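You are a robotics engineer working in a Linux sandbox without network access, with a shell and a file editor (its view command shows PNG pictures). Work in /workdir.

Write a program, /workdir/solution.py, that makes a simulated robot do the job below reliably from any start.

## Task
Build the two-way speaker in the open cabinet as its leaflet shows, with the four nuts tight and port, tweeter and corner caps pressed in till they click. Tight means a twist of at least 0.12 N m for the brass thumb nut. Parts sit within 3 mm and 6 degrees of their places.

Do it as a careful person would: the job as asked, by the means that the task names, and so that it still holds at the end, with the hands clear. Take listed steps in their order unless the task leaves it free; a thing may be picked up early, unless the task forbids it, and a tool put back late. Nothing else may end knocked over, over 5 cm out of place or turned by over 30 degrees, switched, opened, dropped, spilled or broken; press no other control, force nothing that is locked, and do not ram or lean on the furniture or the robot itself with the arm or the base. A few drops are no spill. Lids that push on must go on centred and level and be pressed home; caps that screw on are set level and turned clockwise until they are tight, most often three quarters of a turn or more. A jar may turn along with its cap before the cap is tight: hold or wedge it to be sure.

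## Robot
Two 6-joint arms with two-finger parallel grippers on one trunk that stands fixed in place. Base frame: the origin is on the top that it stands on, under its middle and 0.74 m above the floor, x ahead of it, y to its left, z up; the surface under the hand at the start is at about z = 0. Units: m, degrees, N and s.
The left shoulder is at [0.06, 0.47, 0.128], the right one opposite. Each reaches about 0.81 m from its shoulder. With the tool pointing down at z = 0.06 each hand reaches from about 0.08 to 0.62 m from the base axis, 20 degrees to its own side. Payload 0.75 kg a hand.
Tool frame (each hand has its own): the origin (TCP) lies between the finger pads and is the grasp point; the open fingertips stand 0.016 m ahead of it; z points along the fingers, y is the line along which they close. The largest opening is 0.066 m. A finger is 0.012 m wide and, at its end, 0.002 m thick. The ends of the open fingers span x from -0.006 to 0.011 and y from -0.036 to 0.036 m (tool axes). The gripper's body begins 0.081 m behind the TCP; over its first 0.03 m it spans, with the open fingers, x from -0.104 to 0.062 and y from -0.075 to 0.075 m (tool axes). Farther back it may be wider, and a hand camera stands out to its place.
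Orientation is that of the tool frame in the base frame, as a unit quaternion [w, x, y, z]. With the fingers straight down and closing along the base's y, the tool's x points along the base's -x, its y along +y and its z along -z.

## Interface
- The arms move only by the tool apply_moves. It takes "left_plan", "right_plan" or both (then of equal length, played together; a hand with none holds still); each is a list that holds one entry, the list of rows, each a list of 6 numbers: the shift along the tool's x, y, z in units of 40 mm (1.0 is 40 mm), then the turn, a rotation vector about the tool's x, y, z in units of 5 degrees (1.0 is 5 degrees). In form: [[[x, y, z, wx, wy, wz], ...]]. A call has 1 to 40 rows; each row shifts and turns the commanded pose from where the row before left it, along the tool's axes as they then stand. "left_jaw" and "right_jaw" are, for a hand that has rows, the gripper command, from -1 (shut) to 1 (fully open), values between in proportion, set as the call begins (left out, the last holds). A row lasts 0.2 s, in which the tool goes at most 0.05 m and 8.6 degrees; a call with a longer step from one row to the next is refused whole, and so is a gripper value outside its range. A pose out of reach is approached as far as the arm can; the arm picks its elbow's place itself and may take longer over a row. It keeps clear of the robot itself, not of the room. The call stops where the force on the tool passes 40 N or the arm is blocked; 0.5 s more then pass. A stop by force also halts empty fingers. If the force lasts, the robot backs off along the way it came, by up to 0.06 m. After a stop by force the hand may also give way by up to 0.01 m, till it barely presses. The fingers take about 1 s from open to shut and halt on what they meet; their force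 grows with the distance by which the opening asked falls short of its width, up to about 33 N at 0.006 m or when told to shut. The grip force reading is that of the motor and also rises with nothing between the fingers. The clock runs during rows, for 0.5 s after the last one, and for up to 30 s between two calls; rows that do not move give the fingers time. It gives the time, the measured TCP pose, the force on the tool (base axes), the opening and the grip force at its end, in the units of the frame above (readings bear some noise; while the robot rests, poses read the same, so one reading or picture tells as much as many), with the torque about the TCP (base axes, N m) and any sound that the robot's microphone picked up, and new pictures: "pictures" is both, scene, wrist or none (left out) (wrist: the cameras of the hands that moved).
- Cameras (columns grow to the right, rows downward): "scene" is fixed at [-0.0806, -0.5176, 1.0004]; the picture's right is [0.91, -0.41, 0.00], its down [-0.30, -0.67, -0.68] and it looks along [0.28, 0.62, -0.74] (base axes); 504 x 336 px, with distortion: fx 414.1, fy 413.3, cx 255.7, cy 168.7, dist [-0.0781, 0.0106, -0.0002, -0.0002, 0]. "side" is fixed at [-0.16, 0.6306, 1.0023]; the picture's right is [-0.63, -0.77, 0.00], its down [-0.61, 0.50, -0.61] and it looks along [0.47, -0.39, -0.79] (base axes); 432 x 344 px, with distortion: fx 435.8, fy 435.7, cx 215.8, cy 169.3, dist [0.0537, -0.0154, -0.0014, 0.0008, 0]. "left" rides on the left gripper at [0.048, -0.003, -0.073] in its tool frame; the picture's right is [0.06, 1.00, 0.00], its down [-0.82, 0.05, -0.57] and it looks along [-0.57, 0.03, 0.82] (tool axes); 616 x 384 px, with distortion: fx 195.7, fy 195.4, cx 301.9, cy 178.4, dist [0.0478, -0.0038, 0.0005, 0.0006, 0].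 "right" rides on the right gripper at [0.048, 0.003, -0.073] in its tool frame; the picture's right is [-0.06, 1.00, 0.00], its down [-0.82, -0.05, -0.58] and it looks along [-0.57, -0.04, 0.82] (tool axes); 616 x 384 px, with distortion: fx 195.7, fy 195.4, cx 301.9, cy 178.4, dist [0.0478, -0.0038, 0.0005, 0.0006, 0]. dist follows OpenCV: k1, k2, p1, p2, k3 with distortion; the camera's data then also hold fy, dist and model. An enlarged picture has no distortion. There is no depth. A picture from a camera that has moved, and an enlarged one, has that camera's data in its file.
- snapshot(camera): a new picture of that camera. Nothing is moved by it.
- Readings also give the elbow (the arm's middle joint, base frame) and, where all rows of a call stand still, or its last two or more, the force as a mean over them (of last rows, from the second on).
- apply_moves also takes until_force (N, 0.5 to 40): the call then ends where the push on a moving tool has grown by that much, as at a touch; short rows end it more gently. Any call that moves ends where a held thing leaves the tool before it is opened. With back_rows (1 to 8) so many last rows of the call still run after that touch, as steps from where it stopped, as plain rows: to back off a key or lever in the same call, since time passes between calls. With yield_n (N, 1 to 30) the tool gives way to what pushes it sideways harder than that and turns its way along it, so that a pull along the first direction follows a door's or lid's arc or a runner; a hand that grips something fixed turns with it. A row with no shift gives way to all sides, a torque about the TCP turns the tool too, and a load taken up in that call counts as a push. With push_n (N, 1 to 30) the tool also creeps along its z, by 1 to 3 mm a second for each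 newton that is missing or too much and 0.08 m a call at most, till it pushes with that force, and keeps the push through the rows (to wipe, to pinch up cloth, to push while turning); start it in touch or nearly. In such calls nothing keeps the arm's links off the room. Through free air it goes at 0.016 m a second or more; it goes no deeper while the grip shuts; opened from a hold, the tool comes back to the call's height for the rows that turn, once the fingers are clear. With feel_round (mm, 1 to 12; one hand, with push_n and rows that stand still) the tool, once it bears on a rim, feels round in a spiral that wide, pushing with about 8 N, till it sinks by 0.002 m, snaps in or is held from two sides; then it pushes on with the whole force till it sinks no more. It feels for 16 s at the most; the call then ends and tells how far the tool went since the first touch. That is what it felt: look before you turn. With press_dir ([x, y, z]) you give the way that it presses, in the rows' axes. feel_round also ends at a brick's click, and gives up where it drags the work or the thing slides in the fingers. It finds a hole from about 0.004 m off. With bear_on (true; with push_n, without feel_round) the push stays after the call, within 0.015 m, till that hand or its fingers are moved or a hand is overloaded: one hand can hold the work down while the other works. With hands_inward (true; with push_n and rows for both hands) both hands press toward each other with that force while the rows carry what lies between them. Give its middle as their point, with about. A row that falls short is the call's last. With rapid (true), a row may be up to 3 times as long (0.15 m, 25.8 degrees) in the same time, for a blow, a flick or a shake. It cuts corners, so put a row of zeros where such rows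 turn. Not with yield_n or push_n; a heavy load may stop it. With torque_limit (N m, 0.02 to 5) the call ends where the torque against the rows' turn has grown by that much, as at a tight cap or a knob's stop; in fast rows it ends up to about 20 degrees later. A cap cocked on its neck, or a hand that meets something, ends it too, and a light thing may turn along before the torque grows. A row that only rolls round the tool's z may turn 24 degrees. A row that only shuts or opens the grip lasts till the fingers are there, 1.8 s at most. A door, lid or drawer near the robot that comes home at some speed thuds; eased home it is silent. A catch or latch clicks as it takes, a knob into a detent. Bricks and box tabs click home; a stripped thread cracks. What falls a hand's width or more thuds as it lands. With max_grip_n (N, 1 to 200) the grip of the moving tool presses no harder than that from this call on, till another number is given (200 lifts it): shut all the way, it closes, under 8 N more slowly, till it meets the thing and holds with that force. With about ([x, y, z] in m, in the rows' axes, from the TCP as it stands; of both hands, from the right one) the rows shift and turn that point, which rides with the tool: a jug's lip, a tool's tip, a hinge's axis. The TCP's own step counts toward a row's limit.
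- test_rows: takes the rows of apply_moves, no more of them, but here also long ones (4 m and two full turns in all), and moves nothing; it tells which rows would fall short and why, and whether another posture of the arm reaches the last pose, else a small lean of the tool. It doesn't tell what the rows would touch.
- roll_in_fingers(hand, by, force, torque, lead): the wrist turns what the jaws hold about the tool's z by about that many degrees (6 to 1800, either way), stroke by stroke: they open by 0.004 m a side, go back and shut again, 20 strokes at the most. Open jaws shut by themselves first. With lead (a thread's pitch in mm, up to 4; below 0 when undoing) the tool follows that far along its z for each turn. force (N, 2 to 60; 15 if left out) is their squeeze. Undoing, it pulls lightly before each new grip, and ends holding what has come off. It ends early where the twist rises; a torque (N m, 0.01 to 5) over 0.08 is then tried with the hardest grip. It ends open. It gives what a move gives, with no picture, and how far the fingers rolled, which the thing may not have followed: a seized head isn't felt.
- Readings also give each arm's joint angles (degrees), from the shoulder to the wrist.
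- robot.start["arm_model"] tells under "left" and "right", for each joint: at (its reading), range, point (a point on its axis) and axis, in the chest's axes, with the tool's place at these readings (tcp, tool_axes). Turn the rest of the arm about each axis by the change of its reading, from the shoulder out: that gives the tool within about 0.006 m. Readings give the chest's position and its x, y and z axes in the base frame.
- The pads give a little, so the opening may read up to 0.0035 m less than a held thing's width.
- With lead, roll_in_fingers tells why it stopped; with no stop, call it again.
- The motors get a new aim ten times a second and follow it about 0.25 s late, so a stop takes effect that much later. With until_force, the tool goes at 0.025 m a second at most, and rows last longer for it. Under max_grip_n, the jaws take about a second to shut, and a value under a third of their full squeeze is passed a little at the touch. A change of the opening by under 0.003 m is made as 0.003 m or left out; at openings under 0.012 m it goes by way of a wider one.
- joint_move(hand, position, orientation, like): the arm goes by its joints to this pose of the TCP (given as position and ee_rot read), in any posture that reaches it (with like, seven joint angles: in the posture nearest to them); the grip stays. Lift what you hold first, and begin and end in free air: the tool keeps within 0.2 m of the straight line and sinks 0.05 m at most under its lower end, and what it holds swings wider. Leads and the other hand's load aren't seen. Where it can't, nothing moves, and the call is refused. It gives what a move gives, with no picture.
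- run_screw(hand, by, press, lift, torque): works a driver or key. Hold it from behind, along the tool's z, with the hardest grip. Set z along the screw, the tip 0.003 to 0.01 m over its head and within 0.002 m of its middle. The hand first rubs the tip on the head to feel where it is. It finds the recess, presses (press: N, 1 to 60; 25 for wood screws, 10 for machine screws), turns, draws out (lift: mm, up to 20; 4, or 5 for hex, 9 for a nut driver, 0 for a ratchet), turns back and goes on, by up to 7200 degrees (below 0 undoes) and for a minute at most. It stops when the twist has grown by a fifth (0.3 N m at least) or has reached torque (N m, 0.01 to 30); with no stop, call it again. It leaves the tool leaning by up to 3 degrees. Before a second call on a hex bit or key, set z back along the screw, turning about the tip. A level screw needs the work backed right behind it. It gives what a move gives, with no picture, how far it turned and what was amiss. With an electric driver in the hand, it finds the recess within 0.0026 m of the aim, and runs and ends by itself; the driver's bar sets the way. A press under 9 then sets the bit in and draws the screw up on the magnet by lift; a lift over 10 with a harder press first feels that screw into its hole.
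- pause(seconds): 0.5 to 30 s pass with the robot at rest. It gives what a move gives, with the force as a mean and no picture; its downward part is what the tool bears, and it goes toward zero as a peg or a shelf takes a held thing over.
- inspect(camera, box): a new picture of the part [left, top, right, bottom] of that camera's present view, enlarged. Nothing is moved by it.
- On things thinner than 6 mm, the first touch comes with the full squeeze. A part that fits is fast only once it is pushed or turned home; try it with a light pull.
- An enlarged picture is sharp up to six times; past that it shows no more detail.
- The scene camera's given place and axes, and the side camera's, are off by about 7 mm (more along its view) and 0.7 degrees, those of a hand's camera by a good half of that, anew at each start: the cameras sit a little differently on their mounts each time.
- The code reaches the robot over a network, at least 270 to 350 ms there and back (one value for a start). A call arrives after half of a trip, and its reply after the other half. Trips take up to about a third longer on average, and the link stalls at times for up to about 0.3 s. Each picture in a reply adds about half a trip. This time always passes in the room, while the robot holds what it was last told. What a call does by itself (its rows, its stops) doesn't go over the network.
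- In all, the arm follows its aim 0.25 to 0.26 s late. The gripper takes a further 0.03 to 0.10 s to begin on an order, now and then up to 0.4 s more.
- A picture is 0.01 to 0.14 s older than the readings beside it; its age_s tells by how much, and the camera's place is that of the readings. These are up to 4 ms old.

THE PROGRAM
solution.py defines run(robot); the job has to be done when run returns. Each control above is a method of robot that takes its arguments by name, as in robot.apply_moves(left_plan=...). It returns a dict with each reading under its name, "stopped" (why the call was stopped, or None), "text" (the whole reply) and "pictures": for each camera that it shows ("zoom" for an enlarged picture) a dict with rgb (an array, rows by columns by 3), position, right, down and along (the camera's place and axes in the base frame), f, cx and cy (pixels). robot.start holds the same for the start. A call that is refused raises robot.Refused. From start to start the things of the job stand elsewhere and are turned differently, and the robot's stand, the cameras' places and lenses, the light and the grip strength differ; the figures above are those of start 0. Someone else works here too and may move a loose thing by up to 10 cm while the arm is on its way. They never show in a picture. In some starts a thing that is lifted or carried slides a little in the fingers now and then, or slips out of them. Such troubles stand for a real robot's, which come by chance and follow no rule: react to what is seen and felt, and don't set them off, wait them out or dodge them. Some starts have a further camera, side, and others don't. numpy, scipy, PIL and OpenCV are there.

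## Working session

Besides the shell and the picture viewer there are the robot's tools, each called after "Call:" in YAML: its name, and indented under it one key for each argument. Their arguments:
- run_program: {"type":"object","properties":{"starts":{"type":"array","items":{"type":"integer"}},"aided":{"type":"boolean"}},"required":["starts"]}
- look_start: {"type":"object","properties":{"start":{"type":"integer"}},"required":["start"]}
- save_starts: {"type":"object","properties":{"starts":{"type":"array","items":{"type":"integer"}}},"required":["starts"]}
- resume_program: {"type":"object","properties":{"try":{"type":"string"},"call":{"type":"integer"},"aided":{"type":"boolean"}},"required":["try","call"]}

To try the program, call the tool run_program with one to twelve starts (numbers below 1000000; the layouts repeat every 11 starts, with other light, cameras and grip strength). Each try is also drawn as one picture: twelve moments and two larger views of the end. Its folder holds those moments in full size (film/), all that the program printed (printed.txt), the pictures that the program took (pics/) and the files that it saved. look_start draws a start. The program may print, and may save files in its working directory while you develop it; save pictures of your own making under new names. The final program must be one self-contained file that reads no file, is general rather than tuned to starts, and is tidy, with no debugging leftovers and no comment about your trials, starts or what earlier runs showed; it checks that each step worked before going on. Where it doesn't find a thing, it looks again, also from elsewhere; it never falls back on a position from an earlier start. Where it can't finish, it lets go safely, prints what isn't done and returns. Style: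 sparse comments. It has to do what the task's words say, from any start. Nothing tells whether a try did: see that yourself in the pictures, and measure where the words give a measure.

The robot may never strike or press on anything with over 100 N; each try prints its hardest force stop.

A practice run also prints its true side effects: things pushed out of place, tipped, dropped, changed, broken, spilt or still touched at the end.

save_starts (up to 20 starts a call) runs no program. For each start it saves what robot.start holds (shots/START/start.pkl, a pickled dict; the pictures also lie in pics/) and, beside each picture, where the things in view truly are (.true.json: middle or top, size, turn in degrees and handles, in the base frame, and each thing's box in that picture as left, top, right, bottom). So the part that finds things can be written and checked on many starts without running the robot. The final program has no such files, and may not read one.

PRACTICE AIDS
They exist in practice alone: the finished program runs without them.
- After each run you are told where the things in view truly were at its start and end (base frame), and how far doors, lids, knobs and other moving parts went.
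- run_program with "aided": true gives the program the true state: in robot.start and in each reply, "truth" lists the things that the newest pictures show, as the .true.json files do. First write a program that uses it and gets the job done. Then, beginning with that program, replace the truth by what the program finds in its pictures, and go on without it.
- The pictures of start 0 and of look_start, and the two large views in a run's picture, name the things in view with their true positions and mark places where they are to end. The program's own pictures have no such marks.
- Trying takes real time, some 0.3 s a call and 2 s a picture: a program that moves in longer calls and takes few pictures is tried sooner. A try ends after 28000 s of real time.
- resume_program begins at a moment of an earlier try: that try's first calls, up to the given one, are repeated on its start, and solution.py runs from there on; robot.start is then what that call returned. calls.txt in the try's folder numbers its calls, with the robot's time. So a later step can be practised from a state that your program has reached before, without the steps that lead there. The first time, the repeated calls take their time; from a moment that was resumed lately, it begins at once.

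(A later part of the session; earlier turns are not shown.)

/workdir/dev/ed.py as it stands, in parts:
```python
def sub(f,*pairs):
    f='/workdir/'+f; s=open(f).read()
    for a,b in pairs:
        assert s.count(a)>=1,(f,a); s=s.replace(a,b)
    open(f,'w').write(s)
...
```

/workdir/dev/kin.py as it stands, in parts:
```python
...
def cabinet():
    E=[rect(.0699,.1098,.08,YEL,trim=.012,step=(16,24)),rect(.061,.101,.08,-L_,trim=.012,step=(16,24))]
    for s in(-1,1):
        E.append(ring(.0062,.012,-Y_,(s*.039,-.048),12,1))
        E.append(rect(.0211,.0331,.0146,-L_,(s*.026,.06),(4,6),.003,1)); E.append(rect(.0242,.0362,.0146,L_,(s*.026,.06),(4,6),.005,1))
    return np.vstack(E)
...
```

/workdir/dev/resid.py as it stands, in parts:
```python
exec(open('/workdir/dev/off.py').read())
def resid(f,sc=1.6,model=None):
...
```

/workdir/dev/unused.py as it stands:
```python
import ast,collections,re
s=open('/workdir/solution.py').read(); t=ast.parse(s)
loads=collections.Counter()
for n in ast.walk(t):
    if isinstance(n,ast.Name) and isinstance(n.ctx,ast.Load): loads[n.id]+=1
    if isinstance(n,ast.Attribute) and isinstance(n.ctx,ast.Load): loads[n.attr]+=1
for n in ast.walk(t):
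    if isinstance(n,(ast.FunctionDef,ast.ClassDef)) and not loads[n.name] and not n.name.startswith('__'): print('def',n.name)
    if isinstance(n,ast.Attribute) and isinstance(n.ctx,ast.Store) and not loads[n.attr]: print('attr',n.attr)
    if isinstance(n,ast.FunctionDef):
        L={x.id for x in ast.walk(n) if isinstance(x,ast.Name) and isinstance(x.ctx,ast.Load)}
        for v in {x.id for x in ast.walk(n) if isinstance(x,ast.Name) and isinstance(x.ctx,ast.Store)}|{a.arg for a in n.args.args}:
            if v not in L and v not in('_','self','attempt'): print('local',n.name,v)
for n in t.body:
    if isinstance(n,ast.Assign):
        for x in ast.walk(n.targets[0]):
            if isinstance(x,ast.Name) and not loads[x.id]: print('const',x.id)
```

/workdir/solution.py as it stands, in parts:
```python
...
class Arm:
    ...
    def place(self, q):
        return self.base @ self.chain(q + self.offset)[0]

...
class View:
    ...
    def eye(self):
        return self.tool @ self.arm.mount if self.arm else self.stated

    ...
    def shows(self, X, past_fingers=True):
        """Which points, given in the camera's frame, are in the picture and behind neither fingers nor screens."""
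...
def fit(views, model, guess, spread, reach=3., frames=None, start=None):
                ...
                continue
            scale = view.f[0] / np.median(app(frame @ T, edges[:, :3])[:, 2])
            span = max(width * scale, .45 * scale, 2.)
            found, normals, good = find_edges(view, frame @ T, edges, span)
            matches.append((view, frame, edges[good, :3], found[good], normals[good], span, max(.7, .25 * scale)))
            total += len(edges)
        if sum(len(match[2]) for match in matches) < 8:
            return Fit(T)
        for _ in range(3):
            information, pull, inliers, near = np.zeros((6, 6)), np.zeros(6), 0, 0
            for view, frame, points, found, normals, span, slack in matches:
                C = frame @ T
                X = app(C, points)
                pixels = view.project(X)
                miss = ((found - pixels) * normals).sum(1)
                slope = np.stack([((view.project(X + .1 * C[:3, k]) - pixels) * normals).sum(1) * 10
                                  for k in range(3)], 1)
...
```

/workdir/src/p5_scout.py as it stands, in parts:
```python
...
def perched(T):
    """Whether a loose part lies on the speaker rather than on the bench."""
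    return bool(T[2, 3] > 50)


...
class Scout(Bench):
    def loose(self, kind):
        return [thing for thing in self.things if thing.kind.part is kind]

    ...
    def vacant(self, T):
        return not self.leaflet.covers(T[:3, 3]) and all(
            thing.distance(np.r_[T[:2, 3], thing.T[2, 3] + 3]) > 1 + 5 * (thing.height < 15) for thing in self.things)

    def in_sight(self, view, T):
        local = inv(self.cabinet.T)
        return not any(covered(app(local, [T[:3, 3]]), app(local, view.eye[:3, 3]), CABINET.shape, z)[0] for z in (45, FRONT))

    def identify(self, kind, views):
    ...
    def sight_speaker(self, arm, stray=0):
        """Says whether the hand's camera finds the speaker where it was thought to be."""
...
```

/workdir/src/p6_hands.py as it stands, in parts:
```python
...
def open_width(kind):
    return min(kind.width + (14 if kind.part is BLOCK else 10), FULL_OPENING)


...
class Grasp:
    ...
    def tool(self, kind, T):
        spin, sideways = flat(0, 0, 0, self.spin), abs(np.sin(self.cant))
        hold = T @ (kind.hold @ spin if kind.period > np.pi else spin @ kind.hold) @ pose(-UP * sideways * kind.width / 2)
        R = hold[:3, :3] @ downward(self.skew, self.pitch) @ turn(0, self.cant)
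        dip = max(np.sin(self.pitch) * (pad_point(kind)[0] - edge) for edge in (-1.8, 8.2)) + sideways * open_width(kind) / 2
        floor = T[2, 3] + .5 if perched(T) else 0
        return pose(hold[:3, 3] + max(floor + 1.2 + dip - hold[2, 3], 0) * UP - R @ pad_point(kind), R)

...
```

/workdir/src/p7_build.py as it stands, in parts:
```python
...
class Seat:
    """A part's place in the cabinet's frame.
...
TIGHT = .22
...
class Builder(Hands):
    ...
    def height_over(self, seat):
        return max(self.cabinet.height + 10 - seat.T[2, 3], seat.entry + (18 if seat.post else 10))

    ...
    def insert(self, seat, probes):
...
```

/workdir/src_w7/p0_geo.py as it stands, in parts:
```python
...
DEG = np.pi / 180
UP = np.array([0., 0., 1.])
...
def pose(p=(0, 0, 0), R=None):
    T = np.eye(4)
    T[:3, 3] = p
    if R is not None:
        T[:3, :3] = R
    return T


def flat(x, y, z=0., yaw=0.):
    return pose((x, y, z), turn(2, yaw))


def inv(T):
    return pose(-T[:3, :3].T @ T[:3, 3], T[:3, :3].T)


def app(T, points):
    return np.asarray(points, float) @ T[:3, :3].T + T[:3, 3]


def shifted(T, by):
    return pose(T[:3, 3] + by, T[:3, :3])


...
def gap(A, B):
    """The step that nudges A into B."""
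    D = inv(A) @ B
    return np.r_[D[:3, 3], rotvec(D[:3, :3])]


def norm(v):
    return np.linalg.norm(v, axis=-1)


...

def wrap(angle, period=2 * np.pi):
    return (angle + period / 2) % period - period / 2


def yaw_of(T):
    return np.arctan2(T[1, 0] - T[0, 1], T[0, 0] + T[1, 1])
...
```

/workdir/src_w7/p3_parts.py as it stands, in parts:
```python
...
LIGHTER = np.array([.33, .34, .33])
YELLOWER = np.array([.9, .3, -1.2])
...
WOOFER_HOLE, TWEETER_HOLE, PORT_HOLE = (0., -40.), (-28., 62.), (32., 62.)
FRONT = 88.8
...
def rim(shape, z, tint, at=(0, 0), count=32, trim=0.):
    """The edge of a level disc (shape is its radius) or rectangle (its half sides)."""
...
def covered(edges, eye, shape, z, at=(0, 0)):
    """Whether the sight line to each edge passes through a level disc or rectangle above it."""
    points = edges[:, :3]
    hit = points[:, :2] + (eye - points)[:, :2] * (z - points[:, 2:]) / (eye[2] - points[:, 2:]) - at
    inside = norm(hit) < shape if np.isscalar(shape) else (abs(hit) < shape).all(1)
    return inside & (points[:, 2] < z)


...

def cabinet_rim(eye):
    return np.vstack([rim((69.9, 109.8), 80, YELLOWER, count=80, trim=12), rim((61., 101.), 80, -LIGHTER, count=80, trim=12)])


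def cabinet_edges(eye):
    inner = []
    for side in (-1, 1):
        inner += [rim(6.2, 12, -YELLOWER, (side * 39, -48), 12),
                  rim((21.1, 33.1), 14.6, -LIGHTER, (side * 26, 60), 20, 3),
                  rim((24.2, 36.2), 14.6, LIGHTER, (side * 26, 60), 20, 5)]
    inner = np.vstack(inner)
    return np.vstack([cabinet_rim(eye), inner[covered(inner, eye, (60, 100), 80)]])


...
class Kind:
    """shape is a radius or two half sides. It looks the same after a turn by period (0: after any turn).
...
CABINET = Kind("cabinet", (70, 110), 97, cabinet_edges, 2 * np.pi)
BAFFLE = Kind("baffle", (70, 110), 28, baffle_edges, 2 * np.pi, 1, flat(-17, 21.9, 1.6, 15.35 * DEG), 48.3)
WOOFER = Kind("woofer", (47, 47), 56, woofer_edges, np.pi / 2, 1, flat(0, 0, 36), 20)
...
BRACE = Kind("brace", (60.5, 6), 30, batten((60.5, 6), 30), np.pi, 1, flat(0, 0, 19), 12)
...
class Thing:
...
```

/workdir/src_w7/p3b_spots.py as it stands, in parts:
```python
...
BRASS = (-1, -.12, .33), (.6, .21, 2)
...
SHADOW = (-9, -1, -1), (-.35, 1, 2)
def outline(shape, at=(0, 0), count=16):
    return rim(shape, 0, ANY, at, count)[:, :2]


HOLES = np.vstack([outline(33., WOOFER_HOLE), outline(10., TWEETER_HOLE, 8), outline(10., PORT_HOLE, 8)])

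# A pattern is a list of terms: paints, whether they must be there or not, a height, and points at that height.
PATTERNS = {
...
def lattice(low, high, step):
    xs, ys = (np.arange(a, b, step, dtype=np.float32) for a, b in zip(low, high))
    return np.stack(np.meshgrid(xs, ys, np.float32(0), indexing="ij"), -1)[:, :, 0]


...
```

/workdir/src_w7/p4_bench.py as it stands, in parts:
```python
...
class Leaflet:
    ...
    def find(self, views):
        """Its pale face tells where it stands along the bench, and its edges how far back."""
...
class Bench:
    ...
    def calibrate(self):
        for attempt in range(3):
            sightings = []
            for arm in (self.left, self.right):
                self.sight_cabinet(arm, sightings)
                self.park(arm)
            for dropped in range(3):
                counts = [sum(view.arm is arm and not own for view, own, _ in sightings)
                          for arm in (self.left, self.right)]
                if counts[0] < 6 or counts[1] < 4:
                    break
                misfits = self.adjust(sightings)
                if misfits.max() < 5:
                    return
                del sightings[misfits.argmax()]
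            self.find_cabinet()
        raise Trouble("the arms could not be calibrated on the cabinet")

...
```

```bash
cd /workdir && cat src/p7_build.py; cat dev/ed.py
```

```text
# ---------------------------------------------------------------- the job

class Seat:
    """A part's place in the cabinet's frame.

    The part starts to go in when it is entry above that place, and sinks by itself till it is rest above it.
    A part that snaps in has a ledge to press on: the opening of the fingers for that, and the ledge's height.
    The camera sees the place best with the hand moved by peek along its x."""

    def __init__(self, kind, T, entry, rest=0., lean=0., post=None, ledge=None, peek=0.):
        self.kind, self.T, self.entry, self.rest = kind, T, entry, rest
        self.lean, self.post, self.ledge, self.peek = lean, post, ledge, peek


def on_posts(kind, places, z, entry, **more):
    """Seats that are turned so that the fingers close square to the diagonal, where they have room."""
    middle = np.mean(places, 0)
    return [Seat(kind, flat(x, y, z, np.arctan2(np.sign(y - middle[1]), np.sign(x - middle[0]))), entry, peek=-10, **more)
            for x, y in places]


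SEATS = [Seat(BOARD, flat(0, -48, 13.4), 7.1),
         *(Seat(BLOCK, flat(26 * side, 60, 9, np.pi / 2), 5.6, lean=-7 * side * DEG) for side in (-1, 1)),
         Seat(BRACE, flat(0, 12, 48), 30.5, peek=24),
         Seat(BAFFLE, flat(0, 0, 80.4), 16.6),
         Seat(TWEETER, flat(*TWEETER_HOLE, 74.5), 14.3, rest=1.3, ledge=(39, 22.5)),
         Seat(PORT, flat(*PORT_HOLE, 49.3), 39.5, rest=1.3, ledge=(34, 48.1)),
         Seat(WOOFER, flat(*WOOFER_HOLE, 47.2), 18.8),
         *on_posts(WASHER, STUDS, 92.4, 15.6, post=stud_edges),
         *on_posts(NUT, STUDS, 97.4, 10.6, rest=4.3, post=stud_edges),
         *on_posts(CAP, PINS, 89.6, 7.4, rest=1.3, post=pin_edges, ledge=(0, 12.5))]
PROBES = np.array([(.3, 0, 0), (.3, 0, 0), (1.2, 0, 0), (-.9, 0, 0), (.3, 1, 0), (.3, -1, 0)])
STROKE = 150 * DEG
TIGHT = .22


def sits(off):
    return norm(off[:3]) < 3 and norm(off[3:]) < 5 * DEG


class Builder(Hands):
    def aim(self, seat, spin, height):
        """The left hand's pose that holds the part this high above its seat."""
        lean = pose(UP * BLOCK.shape[1] * abs(np.sin(seat.lean)), turn(0, seat.lean))
        return self.cabinet.T @ shifted(seat.T, height * UP) @ lean @ flat(0, 0, 0, spin) @ inv(self.left.grip)

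    def ways_in(self, seat):
        """The turns and the least lean of the fingers at which the left hand reaches a seat without stretching."""
        arm, kind, T = self.left, seat.kind, self.cabinet.T @ seat.T
        for bend in (34 * DEG, 25 * DEG, 0):
            for pitch in np.array([0] if kind is NUT else [0, -8, -16, -24]) * DEG:
                spins = []
                for spin in kind.spins(np.pi):
                    poses = [Grasp(arm, spin, 0, pitch).tool(kind, shifted(T, UP * z)) for z in (0, self.height_over(seat))]
                    if self.strain(arm, poses) < np.inf and arm.joints(poses[1])[2] > bend:
                        spins.append(spin)
                if spins:
                    return [(spin, pitch) for spin in (spins if kind is BAFFLE else kind.turns())]
        raise Trouble(f"the place of the {kind.name} is out of reach")

    def height_over(self, seat):
        return max(self.cabinet.height + 10 - seat.T[2, 3], seat.entry + (18 if seat.post else 10))

    @property
    def pitch(self):
        return self.seat_ways[0][1]

    def best_spin(self, seat, heights):
        def cost(spin):
            poses = [self.aim(seat, spin, height) for height in heights]
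            camera = app(inv(self.cabinet.T) @ poses[0], (50, 0, 0))
            return self.strain(self.left, poses) + .5 * norm(camera[:2]) / 100

        spin = min(seat.kind.turns(np.pi), key=cost)
        if cost(spin) == np.inf:
            raise Setback(f"the place of the {seat.kind.name} is out of reach")
        return spin

    def sight_post(self, seat):
        """Takes the aim from the stud or pin itself."""
        arm, foot = self.left, self.cabinet.T @ flat(*seat.T[:2, 3])
        view = self.look(arm, app(foot, [(x, y, z) for x, y in outline(8.) for z in (90, 108)]))
        view.hide(arm.held.corners(view.tool @ arm.grip))
        found = locate([view], seat.post, foot, [1.2, 1.2, .05, 2e-4, 2e-4, 1e-3], 1)
        keep('post', view, T=found.T, post=seat.post.__name__)
        log('post', found.share, found.count, gap(foot, found.T)[:3])
        if found.share > .7 and found.count > 20:
            self.cabinet.T = shifted(self.cabinet.T, found.T[:3, 3] - foot[:3, 3])

    def line_up(self, seat):
        """Looks at the part in the hand and at the speaker. Says whether the hand is still over the seat."""
        arm, before = self.left, self.cabinet.T
        self.check_held(arm)
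        if tilt_of(pose(R=downward(0, self.pitch)) @ arm.grip) > 9 * DEG:
            raise Setback(f"the {seat.kind.name} hangs askew in the fingers")
        if seat.kind in (BAFFLE, WOOFER):
            if not self.follow_speaker() and self.scene_error is not None:
                self.scene_error = None
                self.find_speaker()
                return False
        elif not self.sight_speaker(arm):
            self.find_speaker()
            return False
        if seat.post:
            self.sight_post(seat)
        return norm(app(self.cabinet.T, seat.T[:3, 3]) - app(before, seat.T[:3, 3])) < 8

    def bring_over(self, seat):
        """Brings the held part over its seat. Returns the spin at which it is to go in."""
        arm, above = self.left, self.height_over(seat)
        for attempt in range(4):
            spin = self.best_spin(seat, (0, above))
            self.travel(arm, self.aim(seat, spin, above) @ pose((seat.peek, 0, 0)))
            if self.line_up(seat):
                break
        else:
            raise Setback(f"the {seat.kind.name} could not be lined up with its place")
        if above > seat.entry + 25:
            arm.line(self.aim(seat, spin, above - 4), 4)
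            arm.line(self.aim(seat, spin, seat.entry + 10), 9, rest=1)
            self.check_held(arm)
            before = self.cabinet.T
            if seat.kind not in (WOOFER, BRACE) and self.sight_speaker(arm) and norm(gap(before, self.cabinet.T)[:2]) > 2.5:
                self.cabinet.T = before
        elif seat.post:
            arm.line(self.aim(seat, spin, seat.entry + 10), 6)
        return spin

    def lower(self, seat, spin, height, pace):
        """Lowers the part, which may touch. Returns how far above that height it stays."""
        arm, goal = self.left, self.aim(seat, spin, height)
        arm.line(goal, pace, rest=1, free=False)
        miss = (inv(self.cabinet.T) @ arm.tool @ arm.grip - inv(self.cabinet.T) @ goal @ arm.grip)[:3, 3]
        log('lower', height, miss, arm.reply['left_ft_force'], arm.opening)
        return miss[2]

    def start_in(self, seat, spin):
        """A part that misses its way in is either held up or tipped in the fingers. A washer may tip and still be on."""
        arm, grip = self.left, self.left.grip
        arm.settle(self.aim(seat, spin, seat.entry + 1), grip[:3, 3], .55 if seat.kind is WASHER else .8, 5, 3)
        for deep, lag in [(6, 3.2)] + [(13, 4.5)] * (seat.kind is BRACE):
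            if self.lower(seat, spin, seat.entry - deep, 1.) > lag or not self.sight_held(arm):
                return False
            if tilt_of(inv(grip) @ arm.grip) > (17 if seat.kind is WASHER else 4) * DEG or gap(grip, arm.grip)[2] > 2:
                return False
        arm.grip = pose(arm.grip[:3, 3], grip[:3, :3])
        return True

    def sink(self, seat, spin, height):
        """Says whether the part goes down as far as it should by itself."""
        lag, end = 0, seat.rest - 2
        while height > end and lag < 4.5:
            height = max(height - 12, end)
            lag = self.lower(seat, spin, height, 2.5)
        return height + lag < seat.rest + 2.3

    def insert(self, seat, probes):
        arm = self.left
        for attempt in range(4):
            spin = self.bring_over(seat)
            probe = arm.tool[:3, :3] @ next(probes) * (.85 if seat.post else 1.2)
            self.cabinet.T = shifted(self.cabinet.T, probe)
            entered = self.start_in(seat, spin) and self.sink(seat, spin, seat.entry - 6)
            self.cabinet.T = shifted(self.cabinet.T, -probe)
            if entered:
                return spin
            log('not in')
            arm.relax()
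            arm.line(shifted(arm.tool, UP * (seat.T[2, 3] + seat.entry + 8 - (arm.tool @ arm.grip)[2, 3])), 4)
        raise Setback(f"the {seat.kind.name} would not go in")

    def clicked(self):
        return "snap" in self.left.sounds or "click" in self.left.sounds

    def press_home(self, seat, spin):
        """Sets the fingertips on top of the part, and presses harder and harder till there is a click."""
        arm, (opening, ledge) = self.left, seat.ledge
        tip = np.array([7.5 if self.pitch else PAD, 0, TIP])
        T = self.cabinet.T @ seat.T @ pose(UP * (ledge + seat.rest), downward(spin, self.pitch)) @ pose(-tip)
        arm.line(shifted(T, 8 * UP), 4)
        arm.jaws(opening)
        arm.settle(shifted(T, 2 * UP), tip, 1., 5, 3)
        arm.line(shifted(T, -UP), 1., rest=1, free=False)
        for step in range(10):
            if self.clicked() or arm.press(5, 3, 1):
                break
            log('press', app(inv(self.cabinet.T), app(arm.tool, tip)) - UP * ledge, arm.reply['left_ft_force'], arm.opening)
        arm.relax()
        arm.line(shifted(T, 6 * UP), 4)
        return self.clicked()

    def tighten(self, twists):
        """Turns a snug nut on in small steps. Says whether it is tight; None if it turns out to run freely.

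        Past tight the fingers slide on it, and turning on then would wring them off it."""
        arm = self.left
        for step in range(12):
            arm.roll(5 * DEG, 6 * DEG)
            twists.append(arm.reply["left_moment"][2])
            if step and (np.mean(twists[-2:]) > TIGHT or twists[-1] > TIGHT + .035 or np.sum(np.array(twists) > .16) > 5):
                log('tight', twists)
                return True
            if step and twists[-1] < .04 and max(twists[-min(step + 1, 3):]) > .15:
                log('slid', twists)
                return False
        log('not tight', twists)
        return None

    def centre_on_nut(self, seat, rise=0.):
        """Brings the open fingers round a nut on its stud, if they have strayed from it."""
        arm, goal = self.left, app(self.cabinet.T @ seat.T, (0, 0, 5.5 + TIP + rise))
        miss = arm.tool[:3, 3] - goal
        log('stroke', miss)
        if norm(miss[:2]) > 2 or abs(miss[2]) > 2.7:
            arm.settle(pose(goal, downward(yaw_of(arm.tool @ pose(R=downward(0))))), within=1.2, drop=3, tries=2)

    def screw_on(self, seat, twists):
        """Runs the nut down stroke by stroke. Says whether it is tight. twists holds what it has borne so far."""
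        arm = self.left
        arm.held, snug = None, bool(twists)
        for stroke in range(16):
            if snug:
                tight, snug = self.tighten(twists), False
                if tight is not None:
                    return tight
            else:
                stopped = arm.roll(max(arm.q[5] + STROKE, DEG), 20 * DEG, torque_limit=.09)
                snug = bool(stopped) or arm.reply["left_moment"][2] > .14
            arm.jaws(NUT.width + 16)
            arm.roll(arm.q[5] - STROKE, 23 * DEG)
            self.centre_on_nut(seat)
            arm.jaws(0)
            if not self.grips(arm, NUT):
                break
        return False

    def seated_edges(self, seat, spin):
        """The edges of a part in its place, less those that the cabinet's walls hide."""
        T = seat.T @ flat(0, 0, 0, spin)

        def model(eye):
            edges = plain(seat.kind.edges)(eye)
            return edges if self.has(BAFFLE) else edges[covered(app(T, edges[:, :3]), app(T, eye), (57, 97), 80)]
        return model

    def sight_seat(self, seat, spin):
        """Where the part has come to lie, seen from its place; None if it isn't seen near it."""
        guess = self.cabinet.T @ seat.T @ flat(0, 0, 0, spin)
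        view = self.look(self.left, Thing(seat.kind, guess).corners(margin=5), 1)
        model, twist = self.seated_edges(seat, spin), .02 if seat.kind.period else .001
        seated, raised = (locate([view], model, guess, [1.5, 1.5, rise, .015 * rise, .015 * rise, twist]) for rise in (.05, 2))
        found = raised if raised.share > seated.share + .1 and raised.T[2, 3] > guess[2, 3] else seated
        log('seat both', seated.share, gap(guess, seated.T)[:3], raised.share, gap(guess, raised.T)[:3])
        keep('seat', view, T=found.T, kind=seat.kind.name, cab=self.cabinet.T, spin=spin)
        log('seat', seat.kind.name, found.share, found.count, gap(guess, found.T)[:3], gap(guess, found.T)[3:] / DEG)
        off = gap(guess, found.T)
        return off if found.share > .45 and norm(off[:2]) < 3 else None

    def inspect_seat(self, seat, spin):
        """Looks at a part that has been let go: from where the hand is and, if it doesn't seem to sit, from elsewhere."""
        arm, off = self.left, None
        for turned in (None, 0, 1.3):
            top = app(self.cabinet.T @ seat.T, UP * seat.kind.height)
            if turned is not None:
                T = self.vantage(arm, top, 140 + 1.5 * np.max(seat.kind.shape), arm.bearing(top) + turned)
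                if T is None:
                    continue
                self.travel(arm, T)
            if self.sight_speaker(arm):
                off = self.sight_seat(seat, spin)
            else:
                self.find_speaker()
            if off is not None and (sits(off) or turned is not None):
                break
        return off

    def mount(self, seat, probes):
        arm, thing = self.left, self.left.held
        arm.sounds = ""
        spin, twists = self.insert(seat, probes), []
        for attempt in range(5):
            fast = seat.kind is not NUT or self.screw_on(seat, twists)
            if seat.kind is not NUT:
                arm.relax()
            opening = min(max(arm.opening, seat.kind.width - 2) + 9, FULL_OPENING)
            self.let_go(arm, opening)
            above = shifted(arm.tool, UP * HOVER)
            if seat.ledge and not self.clicked():
                fast = self.press_home(seat, spin)
            arm.line(above, 8, rest=1, opening=opening)
            if seat.peek > 0:
                arm.line(above @ pose((seat.peek, 0, -10)), 8, rest=1)
            self.fitted.append(Thing(seat.kind, seat.T))
            self.cabinet.height = 110 if self.has(BAFFLE) else CABINET.height
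            off = self.inspect_seat(seat, spin)
            if fast and off is not None and sits(off):
                return
            self.fitted.pop()
            log('NOT SEATED', fast)
            if off is None:
                break
            if norm(gap(arm.tool, above)) > 5:
                self.travel(arm, self.aim(seat, spin, HOVER))
            if seat.kind is NUT:
                if attempt == 4:
                    raise Trouble("a thumb nut would not go tight")
                self.centre_on_nut(seat, off[2])
                arm.jaws(0)
                continue
            arm.settle(self.aim(seat, spin, off[2]), drop=12, tries=2)
            arm.jaws(0)
            arm.held = thing
            if not (self.grips(arm, seat.kind) and self.sink(seat, spin, max(off[2], seat.rest))):
                break
        raise Setback(f"the {seat.kind.name} did not come to sit in its place")

    def install(self, seat):
        probes = cycle(PROBES)
        for attempt in range(10):
            try:
                if attempt:
                    self.recover()
                    self.find_speaker()
                if seat.kind in (BAFFLE, WOOFER):
                    self.mark_speaker()
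                self.seat_ways = self.ways_in(seat)
                self.fetch(seat.kind)
                return self.mount(seat, probes)
            except Setback as setback:
                log('SETBACK', setback)
                trouble = setback
        raise Trouble(str(trouble))

    def prepare(self):
        for attempt in range(3):
            try:
                self.find_cabinet()
                self.calibrate()
                self.mark_speaker()
                views = self.survey()
                if any(self.missing(kind) for kind in KIT if kind.height > 20):
                    self.survey((.3, .25), views)
                return
            except Setback as setback:
                log('SETBACK', setback)
                trouble = setback
        raise Trouble(str(trouble))

    def withdraw(self, arm):
        """Puts down whatever the hand holds, and takes it away."""
        if arm.held and arm.opening > 3:
            self.set_down(arm)
        self.let_go(arm, min(arm.opening + 9, FULL_OPENING))
        self.park(arm)


def run(robot):
    builder, to_do = Builder(robot), list(SEATS)
    try:
        builder.prepare()
        while to_do:
            builder.install(to_do[0])
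            del to_do[0]
        print("The speaker is built.")
    except (Trouble, robot.Refused, np.linalg.LinAlgError) as trouble:
        print(f"Stopped: {trouble}. Not fitted: {', '.join(seat.kind.name for seat in to_do)}.")
    for arm in (builder.left, builder.right):
        try:
            builder.withdraw(arm)
        except (Trouble, robot.Refused) as trouble:
            print(f"The {arm.side} hand is not clear: {trouble}.")
def sub(f,*pairs):
    f='/workdir/'+f; s=open(f).read()
    for a,b in pairs:
        assert s.count(a)>=1,(f,a); s=s.replace(a,b)
    open(f,'w').write(s)
def span(f,a,b,new):
    f='/workdir/'+f; s=open(f).read(); i=s.index(a); j=s.index(b,i+1) if b else len(s)
    open(f,'w').write(s[:i]+new+s[j:])
```

```bash
cd /workdir && cp -r src src_w8 && cp solution.py /tmp/before_tidy.py && awk 'length>120 {print FNR": "$0}' solution.py
```

```text
614:     return np.vstack([rim((69.9, 109.8), 80, YELLOWER, count=80, trim=12), rim((61., 101.), 80, -LIGHTER, count=80, trim=12)])
669:     return np.vstack([solid(10.6, 3.2, 12, eye, .7 * YELLOWER + .4 * LIGHTER, crease=True), rim(2.8, 12, -LIGHTER, count=12)])
703:     """The model, from any side, of cylinders (radius, bottom, top) on one axis with these rings (radius, z) as edges."""
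747:         """Adds a way to lie after a fall. Tipping its +x side up brings the part to the stance that was added before."""
753:         """A round part may lie on its side or stand on its head. A stance is a lean, a height to hold at and a width."""
789:                  [(15.2, 0), (25, 15.5), (25, 22.5), (14.85, 23)], -YELLOWER, (57, 16.5, 50), (90, 10, 33.4), (180, 10, 33.4))
857:              ([GREY, WHITE], 1, 45, np.array([(a * x, b * y) for a in (-1, 1) for b in (-1, 1) for x, y in ((43, 30), (30, 43))]))],
859:     NUT: [([BRASS, GLARE], 1, 12, outline(7.)), ([BRASS], -1, 12, outline(17.)), ([SHADOW, BRASS], 1, 12, np.zeros((1, 2)))],
876:     """How well each point's colour fits one of the paints, from -1 to 1. Glare may have clipped a warm colour to white."""
882:     inside = [(np.minimum(guess - low, high - guess) / (.1, .02, .025)).min(-1) for low, high in paints for guess in guesses]
943:     Thing(Kind("arm base", radius, height), flat(60, y)) for y in (-470, 470) for radius, height in ((118., 70), (90., 180))]
947:     """Points on the surface of the gripper, in the tool's frame: fingers, rail, cameras and wrist. bulk widens the body."""
953:     points += [(x, y, z) for x in (-22 - .6 * bulk, 22 + .6 * bulk) for y in (-80, -54, -27, 0, 27, 54, 80) for z in (-78, -102)]
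980:         face = lattice((0, -120), (1, 620), 4) + np.array([(x, 0, 0) + up * slope for x in (535, 555) for up in (6, 14)])[:, None]
984:                           [segment((0, y, 1), (0, y, 1) + 150 * slope, (0, -np.sign(y), 0), -YELLOWER, 25) for y in (-210, 210)])
1056:         """A picture by the hand's camera (by the fixed one if there is no arm), enlarged round the points if there are any."""
1168:                 out.append(weight @ gap(seen, inv(arm.mount) if own else inv(arm.place(q) @ arm.mount) @ self.cabinet.T))
1233:         self.leaflet.find([view for view in views if view.shows(app(inv(view.eye), [(550, y, 0) for y in range(0, 500, 50)])).any()])
1246:         return not any(covered(app(local, [T[:3, 3]]), app(local, view.eye[:3, 3]), CABINET.shape, z)[0] for z in (45, FRONT))
1282:                 for score, T in spots(view, view.arm.table, stance) if score > .4 and self.vacant(T) and self.in_sight(view, T)]
1373:         """How well a way of lying explains the picture: the edges that are found count for it, the others against it."""
1518:         hold = T @ (kind.hold @ spin if kind.period > np.pi else spin @ kind.hold) @ pose(-UP * sideways * kind.width / 2)
1520:         dip = max(np.sin(self.pitch) * (pad_point(kind)[0] - edge) for edge in (-1.8, 8.2)) + sideways * open_width(kind) / 2
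1546:         posts = [Thing(Kind("post", 3., height), flat(*at)) for places, height in ((PINS, 97), (STUDS, 108)) for at in places]
1548:         around = [Thing(other.kind, self.cabinet.T @ other.T) for other in posts + self.fitted if other.kind is not BAFFLE]
1750:             thing = min(self.loose(kind), key=lambda thing: norm(thing.T[:3, 3] - self.left.shoulder) - 999 * perched(thing.T))
1786:     return [Seat(kind, flat(x, y, z, np.arctan2(np.sign(y - middle[1]), np.sign(x - middle[0]))), entry, peek=-10, **more)
1822:                     poses = [Grasp(arm, spin, 0, pitch).tool(kind, shifted(T, UP * z)) for z in (0, self.height_over(seat))]
1889:             if seat.kind not in (WOOFER, BRACE) and self.sight_speaker(arm) and norm(gap(before, self.cabinet.T)[:2]) > 2.5:
1903:         """A part that misses its way in is either held up or tipped in the fingers. A washer may tip and still be on."""
1963:             if step and (np.mean(twists[-2:]) > TIGHT or twists[-1] > TIGHT + .035 or np.sum(np.array(twists) > .16) > 5):
2010:         seated, raised = (locate([view], model, guess, [1.5, 1.5, rise, .015 * rise, .015 * rise, twist]) for rise in (.05, 2))
2016:         """Looks at a part that has been let go: from where the hand is and, if it doesn't seem to sit, from elsewhere."""
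```

```bash
cd /workdir && cat > /tmp/tidy.py <<'EOF'
import sys; sys.path.insert(0,'/workdir/dev')
from ed import *
sub('src/p0_geo.py',('''def wrap(angle, period=2 * np.pi):
    return (angle + period / 2) % period - period / 2


''',''))
sub('src/p3_parts.py',
('''    return np.vstack([rim((69.9, 109.8), 80, YELLOWER, count=80, trim=12), rim((61., 101.), 80, -LIGHTER, count=80, trim=12)])


def cabinet_edges(eye):
''',''),
('def cabinet_rim(eye):\n','def cabinet_edges(eye):\n'),
('''    return np.vstack([cabinet_rim(eye), inner[covered(inner, eye, (60, 100), 80)]])''',
'''    return np.vstack([rim((69.9, 109.8), 80, YELLOWER, count=80, trim=12),
                      rim((61., 101.), 80, -LIGHTER, count=80, trim=12), inner[covered(inner, eye, (60, 100), 80)]])'''),
('''crease=True), rim(2.8, 12, -LIGHTER, count=12)])''','''crease=True),
                      rim(2.8, 12, -LIGHTER, count=12)])'''),
('''"""The model, from any side, of cylinders (radius, bottom, top) on one axis with these rings (radius, z) as edges."""''',
 '''"""The model, from any side, of cylinders (radius, bottom, top) on one axis with rings (radius, z) as edges."""'''),
('''Tipping its +x side up brings the part to the stance that was added before."""''','''Tipping its +x side up brings the part to the stance added before."""'''),
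('''"""A round part may lie on its side or stand on its head. A stance is a lean, a height to hold at and a width."""''',
 '''"""A round part may lie on its side or its head. A stance is a lean, a height to hold at and a width."""'''),
('''(14.85, 23)], -YELLOWER, (57, 16.5, 50), (90, 10, 33.4), (180, 10, 33.4))''','''(14.85, 23)],
                 -YELLOWER, (57, 16.5, 50), (90, 10, 33.4), (180, 10, 33.4))'''))
sub('src/p3b_spots.py',
('''np.array([(a * x, b * y) for a in (-1, 1) for b in (-1, 1) for x, y in ((43, 30), (30, 43))]))],''','''FLANGE)],'''),
('''outline(10., PORT_HOLE, 8)])
''','''outline(10., PORT_HOLE, 8)])
FLANGE = np.array([(a * x, b * y) for a in (-1, 1) for b in (-1, 1) for x, y in ((43, 30), (30, 43))])
'''),
('''([BRASS], -1, 12, outline(17.)), ([SHADOW''','''([BRASS], -1, 12, outline(17.)),
          ([SHADOW'''),
('''"""How well each point's colour fits one of the paints, from -1 to 1. Glare may have clipped a warm colour to white."""''',
 '''"""How well each point's colour fits one of the paints, from -1 to 1. Glare may clip a warm colour to white."""'''),
('''.min(-1) for low, high in paints for guess in guesses]''','''.min(-1)
              for low, high in paints for guess in guesses]'''))
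sub('src/p4_bench.py',
('''    Thing(Kind("arm base", radius, height), flat(60, y)) for y in (-470, 470) for radius, height in ((118., 70), (90., 180))]''',
'''    Thing(Kind("arm base", radius, height), flat(60, y))
    for y in (-470, 470) for radius, height in ((118., 70), (90., 180))]'''),
('''"""Points on the surface of the gripper, in the tool's frame: fingers, rail, cameras and wrist. bulk widens the body."""''',
 '''"""Points on the gripper, in the tool's frame: fingers, rail, cameras and wrist. bulk widens the body."""'''),
('''22 + .6 * bulk) for y in (-80, -54, -27, 0, 27, 54, 80) for z in (-78, -102)]''','''22 + .6 * bulk) for y in (-80, -54, -27, 0, 27, 54, 80)
               for z in (-78, -102)]'''),
('''        face = lattice((0, -120), (1, 620), 4) + np.array([(x, 0, 0) + up * slope for x in (535, 555) for up in (6, 14)])[:, None]
''','''        lines = np.array([(x, 0, 0) + up * slope for x in (535, 555) for up in (6, 14)])
        face = lattice((0, -120), (1, 620), 4) + lines[:, None]
'''),
('''-YELLOWER, 25) for y in (-210, 210)])''','''-YELLOWER, 25)
                           for y in (-210, 210)])'''),
('''"""A picture by the hand's camera (by the fixed one if there is no arm), enlarged round the points if there are any."""''',
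 '''"""A picture by the hand's camera (without an arm, by the fixed one), enlarged round any given points."""'''),
('''                out.append(weight @ gap(seen, inv(arm.mount) if own else inv(arm.place(q) @ arm.mount) @ self.cabinet.T))
''','''                expected = inv(arm.mount) if own else inv(arm.place(q) @ arm.mount) @ self.cabinet.T
                out.append(weight @ gap(seen, expected))
'''),
('for dropped in range(3)','for _ in range(3)'))
sub('src/p5_scout.py',
('''        self.leaflet.find([view for view in views if view.shows(app(inv(view.eye), [(550, y, 0) for y in range(0, 500, 50)])).any()])
''','''        back = [(550, y, 0) for y in range(0, 500, 50)]
        self.leaflet.find([view for view in views if view.shows(app(inv(view.eye), back)).any()])
'''),
('''        local = inv(self.cabinet.T)
        return not any(covered(app(local, [T[:3, 3]]), app(local, view.eye[:3, 3]), CABINET.shape, z)[0] for z in (45, FRONT))
''','''        point, eye = app(inv(self.cabinet.T), [T[:3, 3], view.eye[:3, 3]])
        return not any(covered(point[None], eye, CABINET.shape, z)[0] for z in (45, FRONT))
'''),
('''stance) if score > .4 and self.vacant(T) and self.in_sight(view, T)]''','''stance)
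                if score > .4 and self.vacant(T) and self.in_sight(view, T)]'''),
('''"""How well a way of lying explains the picture: the edges that are found count for it, the others against it."""''',
 '''"""How well a way of lying explains the picture: edges that are found count for it, the others against it."""'''))
sub('src/p6_hands.py',
('''        hold = T @ (kind.hold @ spin if kind.period > np.pi else spin @ kind.hold) @ pose(-UP * sideways * kind.width / 2)
''','''        hold = kind.hold @ spin if kind.period > np.pi else spin @ kind.hold
        hold = T @ hold @ pose(-UP * sideways * kind.width / 2)
'''),
(''' for edge in (-1.8, 8.2)) + sideways * open_width(kind) / 2
''',''' for edge in (-1.8, 8.2))
        dip += sideways * open_width(kind) / 2
'''),
('''flat(*at)) for places, height in ((PINS, 97), (STUDS, 108)) for at in places]''','''flat(*at))
                 for places, height in ((PINS, 97), (STUDS, 108)) for at in places]'''),
('''@ other.T) for other in posts + self.fitted if other.kind is not BAFFLE]''','''@ other.T)
                  for other in posts + self.fitted if other.kind is not BAFFLE]'''),
('''min(self.loose(kind), key=lambda thing: norm(thing.T[:3, 3] - self.left.shoulder) - 999 * perched(thing.T))''',
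 '''min(self.loose(kind),
                        key=lambda thing: (not perched(thing.T), norm(thing.T[:3, 3] - self.left.shoulder)))'''))
sub('src/p7_build.py',
('''    return [Seat(kind, flat(x, y, z, np.arctan2(np.sign(y - middle[1]), np.sign(x - middle[0]))), entry, peek=-10, **more)
            for x, y in places]''','''    poses = [flat(x, y, z, np.arctan2(np.sign(y - middle[1]), np.sign(x - middle[0]))) for x, y in places]
    return [Seat(kind, T, entry, peek=-10, **more) for T in poses]'''),
('''        for bend in (34 * DEG, 25 * DEG, 0):
''','''        ends = T, shifted(T, UP * self.height_over(seat))
        for bend in (34 * DEG, 25 * DEG, 0):
'''),
('''.tool(kind, shifted(T, UP * z)) for z in (0, self.height_over(seat))]''','''.tool(kind, end) for end in ends]'''),
('''            if seat.kind not in (WOOFER, BRACE) and self.sight_speaker(arm) and norm(gap(before, self.cabinet.T)[:2]) > 2.5:
''','''            seen = seat.kind not in (WOOFER, BRACE) and self.sight_speaker(arm)
            if seen and norm(gap(before, self.cabinet.T)[:2]) > 2.5:
'''),
('''"""A part that misses its way in is either held up or tipped in the fingers. A washer may tip and still be on."""''',
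 '''"""A part that misses its way in is held up or tipped in the fingers. A washer may tip and still be on."""'''),
('''            if step and (np.mean(twists[-2:]) > TIGHT or twists[-1] > TIGHT + .035 or np.sum(np.array(twists) > .16) > 5):
''','''            borne = np.sum(np.array(twists) > .16)
            if step and (np.mean(twists[-2:]) > TIGHT or twists[-1] > TIGHT + .035 or borne > 5):
'''),
('''.015 * rise, twist]) for rise in (.05, 2))''','''.015 * rise, twist])
                          for rise in (.05, 2))'''),
('''"""Looks at a part that has been let go: from where the hand is and, if it doesn't seem to sit, from elsewhere."""''',
 '''"""Looks at a part that was let go: from where the hand is and, if it doesn't seem to sit, from elsewhere."""'''),
('for step in range(10):','for _ in range(10):'),('for stroke in range(16):','for _ in range(16):'))
EOF
python3 /tmp/tidy.py && python3 dev/final.py && python3 dev/unused.py; grep -n "cabinet_rim\|wrap(" -r dev/*.py | head; awk 'length>120' solution.py; python3 -c "import solution"; cat build.sh; cat dev/full.py dev/devlog.py; df -h /workdir | tail -1; ls
```

```text
2138 lines; longest 120
def run
local model eye
#!/bin/bash
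cd /workdir; cat src/p*.py dev/devlog.py dev/$1.py > solution.py; python3 -m py_compile solution.py
def main(robot):
    prepare, install = Builder.prepare, Builder.install
    def p(B): prepare(B); save_state(B, 'survey')
    def i(B, seat):
        try: install(B, seat)
        except Trouble as t: log('TROUBLE', t); raise
        save_state(B, seat.kind.name.split()[-1])
    Builder.prepare, Builder.install = p, i
    try: real_run(robot)
    finally: Builder.prepare, Builder.install = prepare, install


import pickle, time, traceback, os
np.set_printoptions(precision=2, suppress=True, linewidth=200)
_LOG = open('log.txt', 'a')
_T0 = time.time()
_N = dict(keep=0, calls=0, t=0.)
def log(*a):
    print('[%d %.0fs]' % (_N['calls'], _N['t']), *[round(float(v), 2) if isinstance(v, (float, np.floating)) else v for v in a], file=_LOG, flush=True)
def keep(name, view, **more):
    a = view.arm
    d = dict(jpg=cv2.imencode('.png', view.image)[1], f=view.f, centre=view.centre, k=view.k, stated=view.stated, eye=view.eye, screens=view.screens, **more)
    if a: d.update(side=a.side, opening=view.opening, mount=a.mount, offset=a.offset, base=a.base, stated_mount=a.stated_mount, table=a.table)
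    os.makedirs('k', exist_ok=True)
    pickle.dump(d, open('k/%04d_%s.pkl' % (_N['calls'], name), 'wb'))
class Spy:
    def __init__(self, robot): self._r = robot; self.start = robot.start; self.Refused = robot.Refused
    def __getattr__(self, name):
        def call(**k):
            r = getattr(self._r, name)(**k); _N['calls'] += 1; _N['t'] = r.get('time', _N['t'])
            extra = {key: v for key, v in r.items() if not key.startswith(('left', 'right', 'chest')) and not key.startswith(('stopped in', 'stops so')) and key not in ('time', 'pictures', 'text', 'truth') and v}
            if extra: log('  ~', name, str(extra)[:400])
            return r
        return call
def save_state(B, tag):
    arms = {a.side: dict(base=a.base, offset=a.offset, mount=a.mount, stated_mount=a.stated_mount, command=a.command, table=a.table, grip=a.grip, held=a.held and a.held.kind.name, mount_samples=a.mount_samples[:8]) for a in (B.left, B.right)}
    os.makedirs('st', exist_ok=True)
    pickle.dump(dict(arms=arms, leaflet=B.leaflet.__dict__, things=[(t.kind.name, t.T) for t in B.things], fitted=[(t.kind.name, t.T) for t in B.fitted], scene_error=B.scene_error, rests=[t.T for t in B.rests], calls=_N['calls'], pics=B.robot.start['pictures']), open('st/%04d_%s.pkl' % (_N['calls'], tag), 'wb'))
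    log('=== state', tag, 'wall', round(time.time() - _T0))
def load_state(B, f):
    d = pickle.load(open(f, 'rb')); names = {k.name: k for k in KIT + [CABINET]}
    for a in (B.left, B.right):
        s = d['arms'][a.side]; a.__dict__.update(s); a.held = s['held'] and Thing(names[s['held']], np.eye(4))
    B.leaflet.__dict__.update(d['leaflet']); B.things = [Thing(names[n], T) for n, T in d['things']]; B.cabinet = B.things[0]
    B.fitted = [Thing(names[n], T) for n, T in d['fitted']]; B.scene_error = d.get('scene_error'); B.rests = [Thing(BAFFLE, T) for T in d.get('rests', [])]; B.cabinet.height = 110 if B.has(BAFFLE) else 97; _N['calls'] = d['calls']
def resumed(robot, f):
    f = __import__('glob').glob('/workdir/runs/' + f)[0]
    start = dict(robot.pause(seconds=.5)); start['pictures'] = pickle.load(open(f, 'rb'))['pics']; robot.start = start
    B = Builder(robot); load_state(B, f); _N['calls'] += 1
    return B
real_run = run
def run(robot):
    try: main(Spy(robot))
    except Exception: log(traceback.format_exc()[-900:]); print('EXC')
/dev/vda        252G  8.2G   74G  10% /
__pycache__
build.sh
dev
pics
runs
shots
solution.py
src
src_w5
src_w6
src_w7
src_w8
start0
```

```bash
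cd /workdir && ./build.sh full
```

```text
(no output)
```

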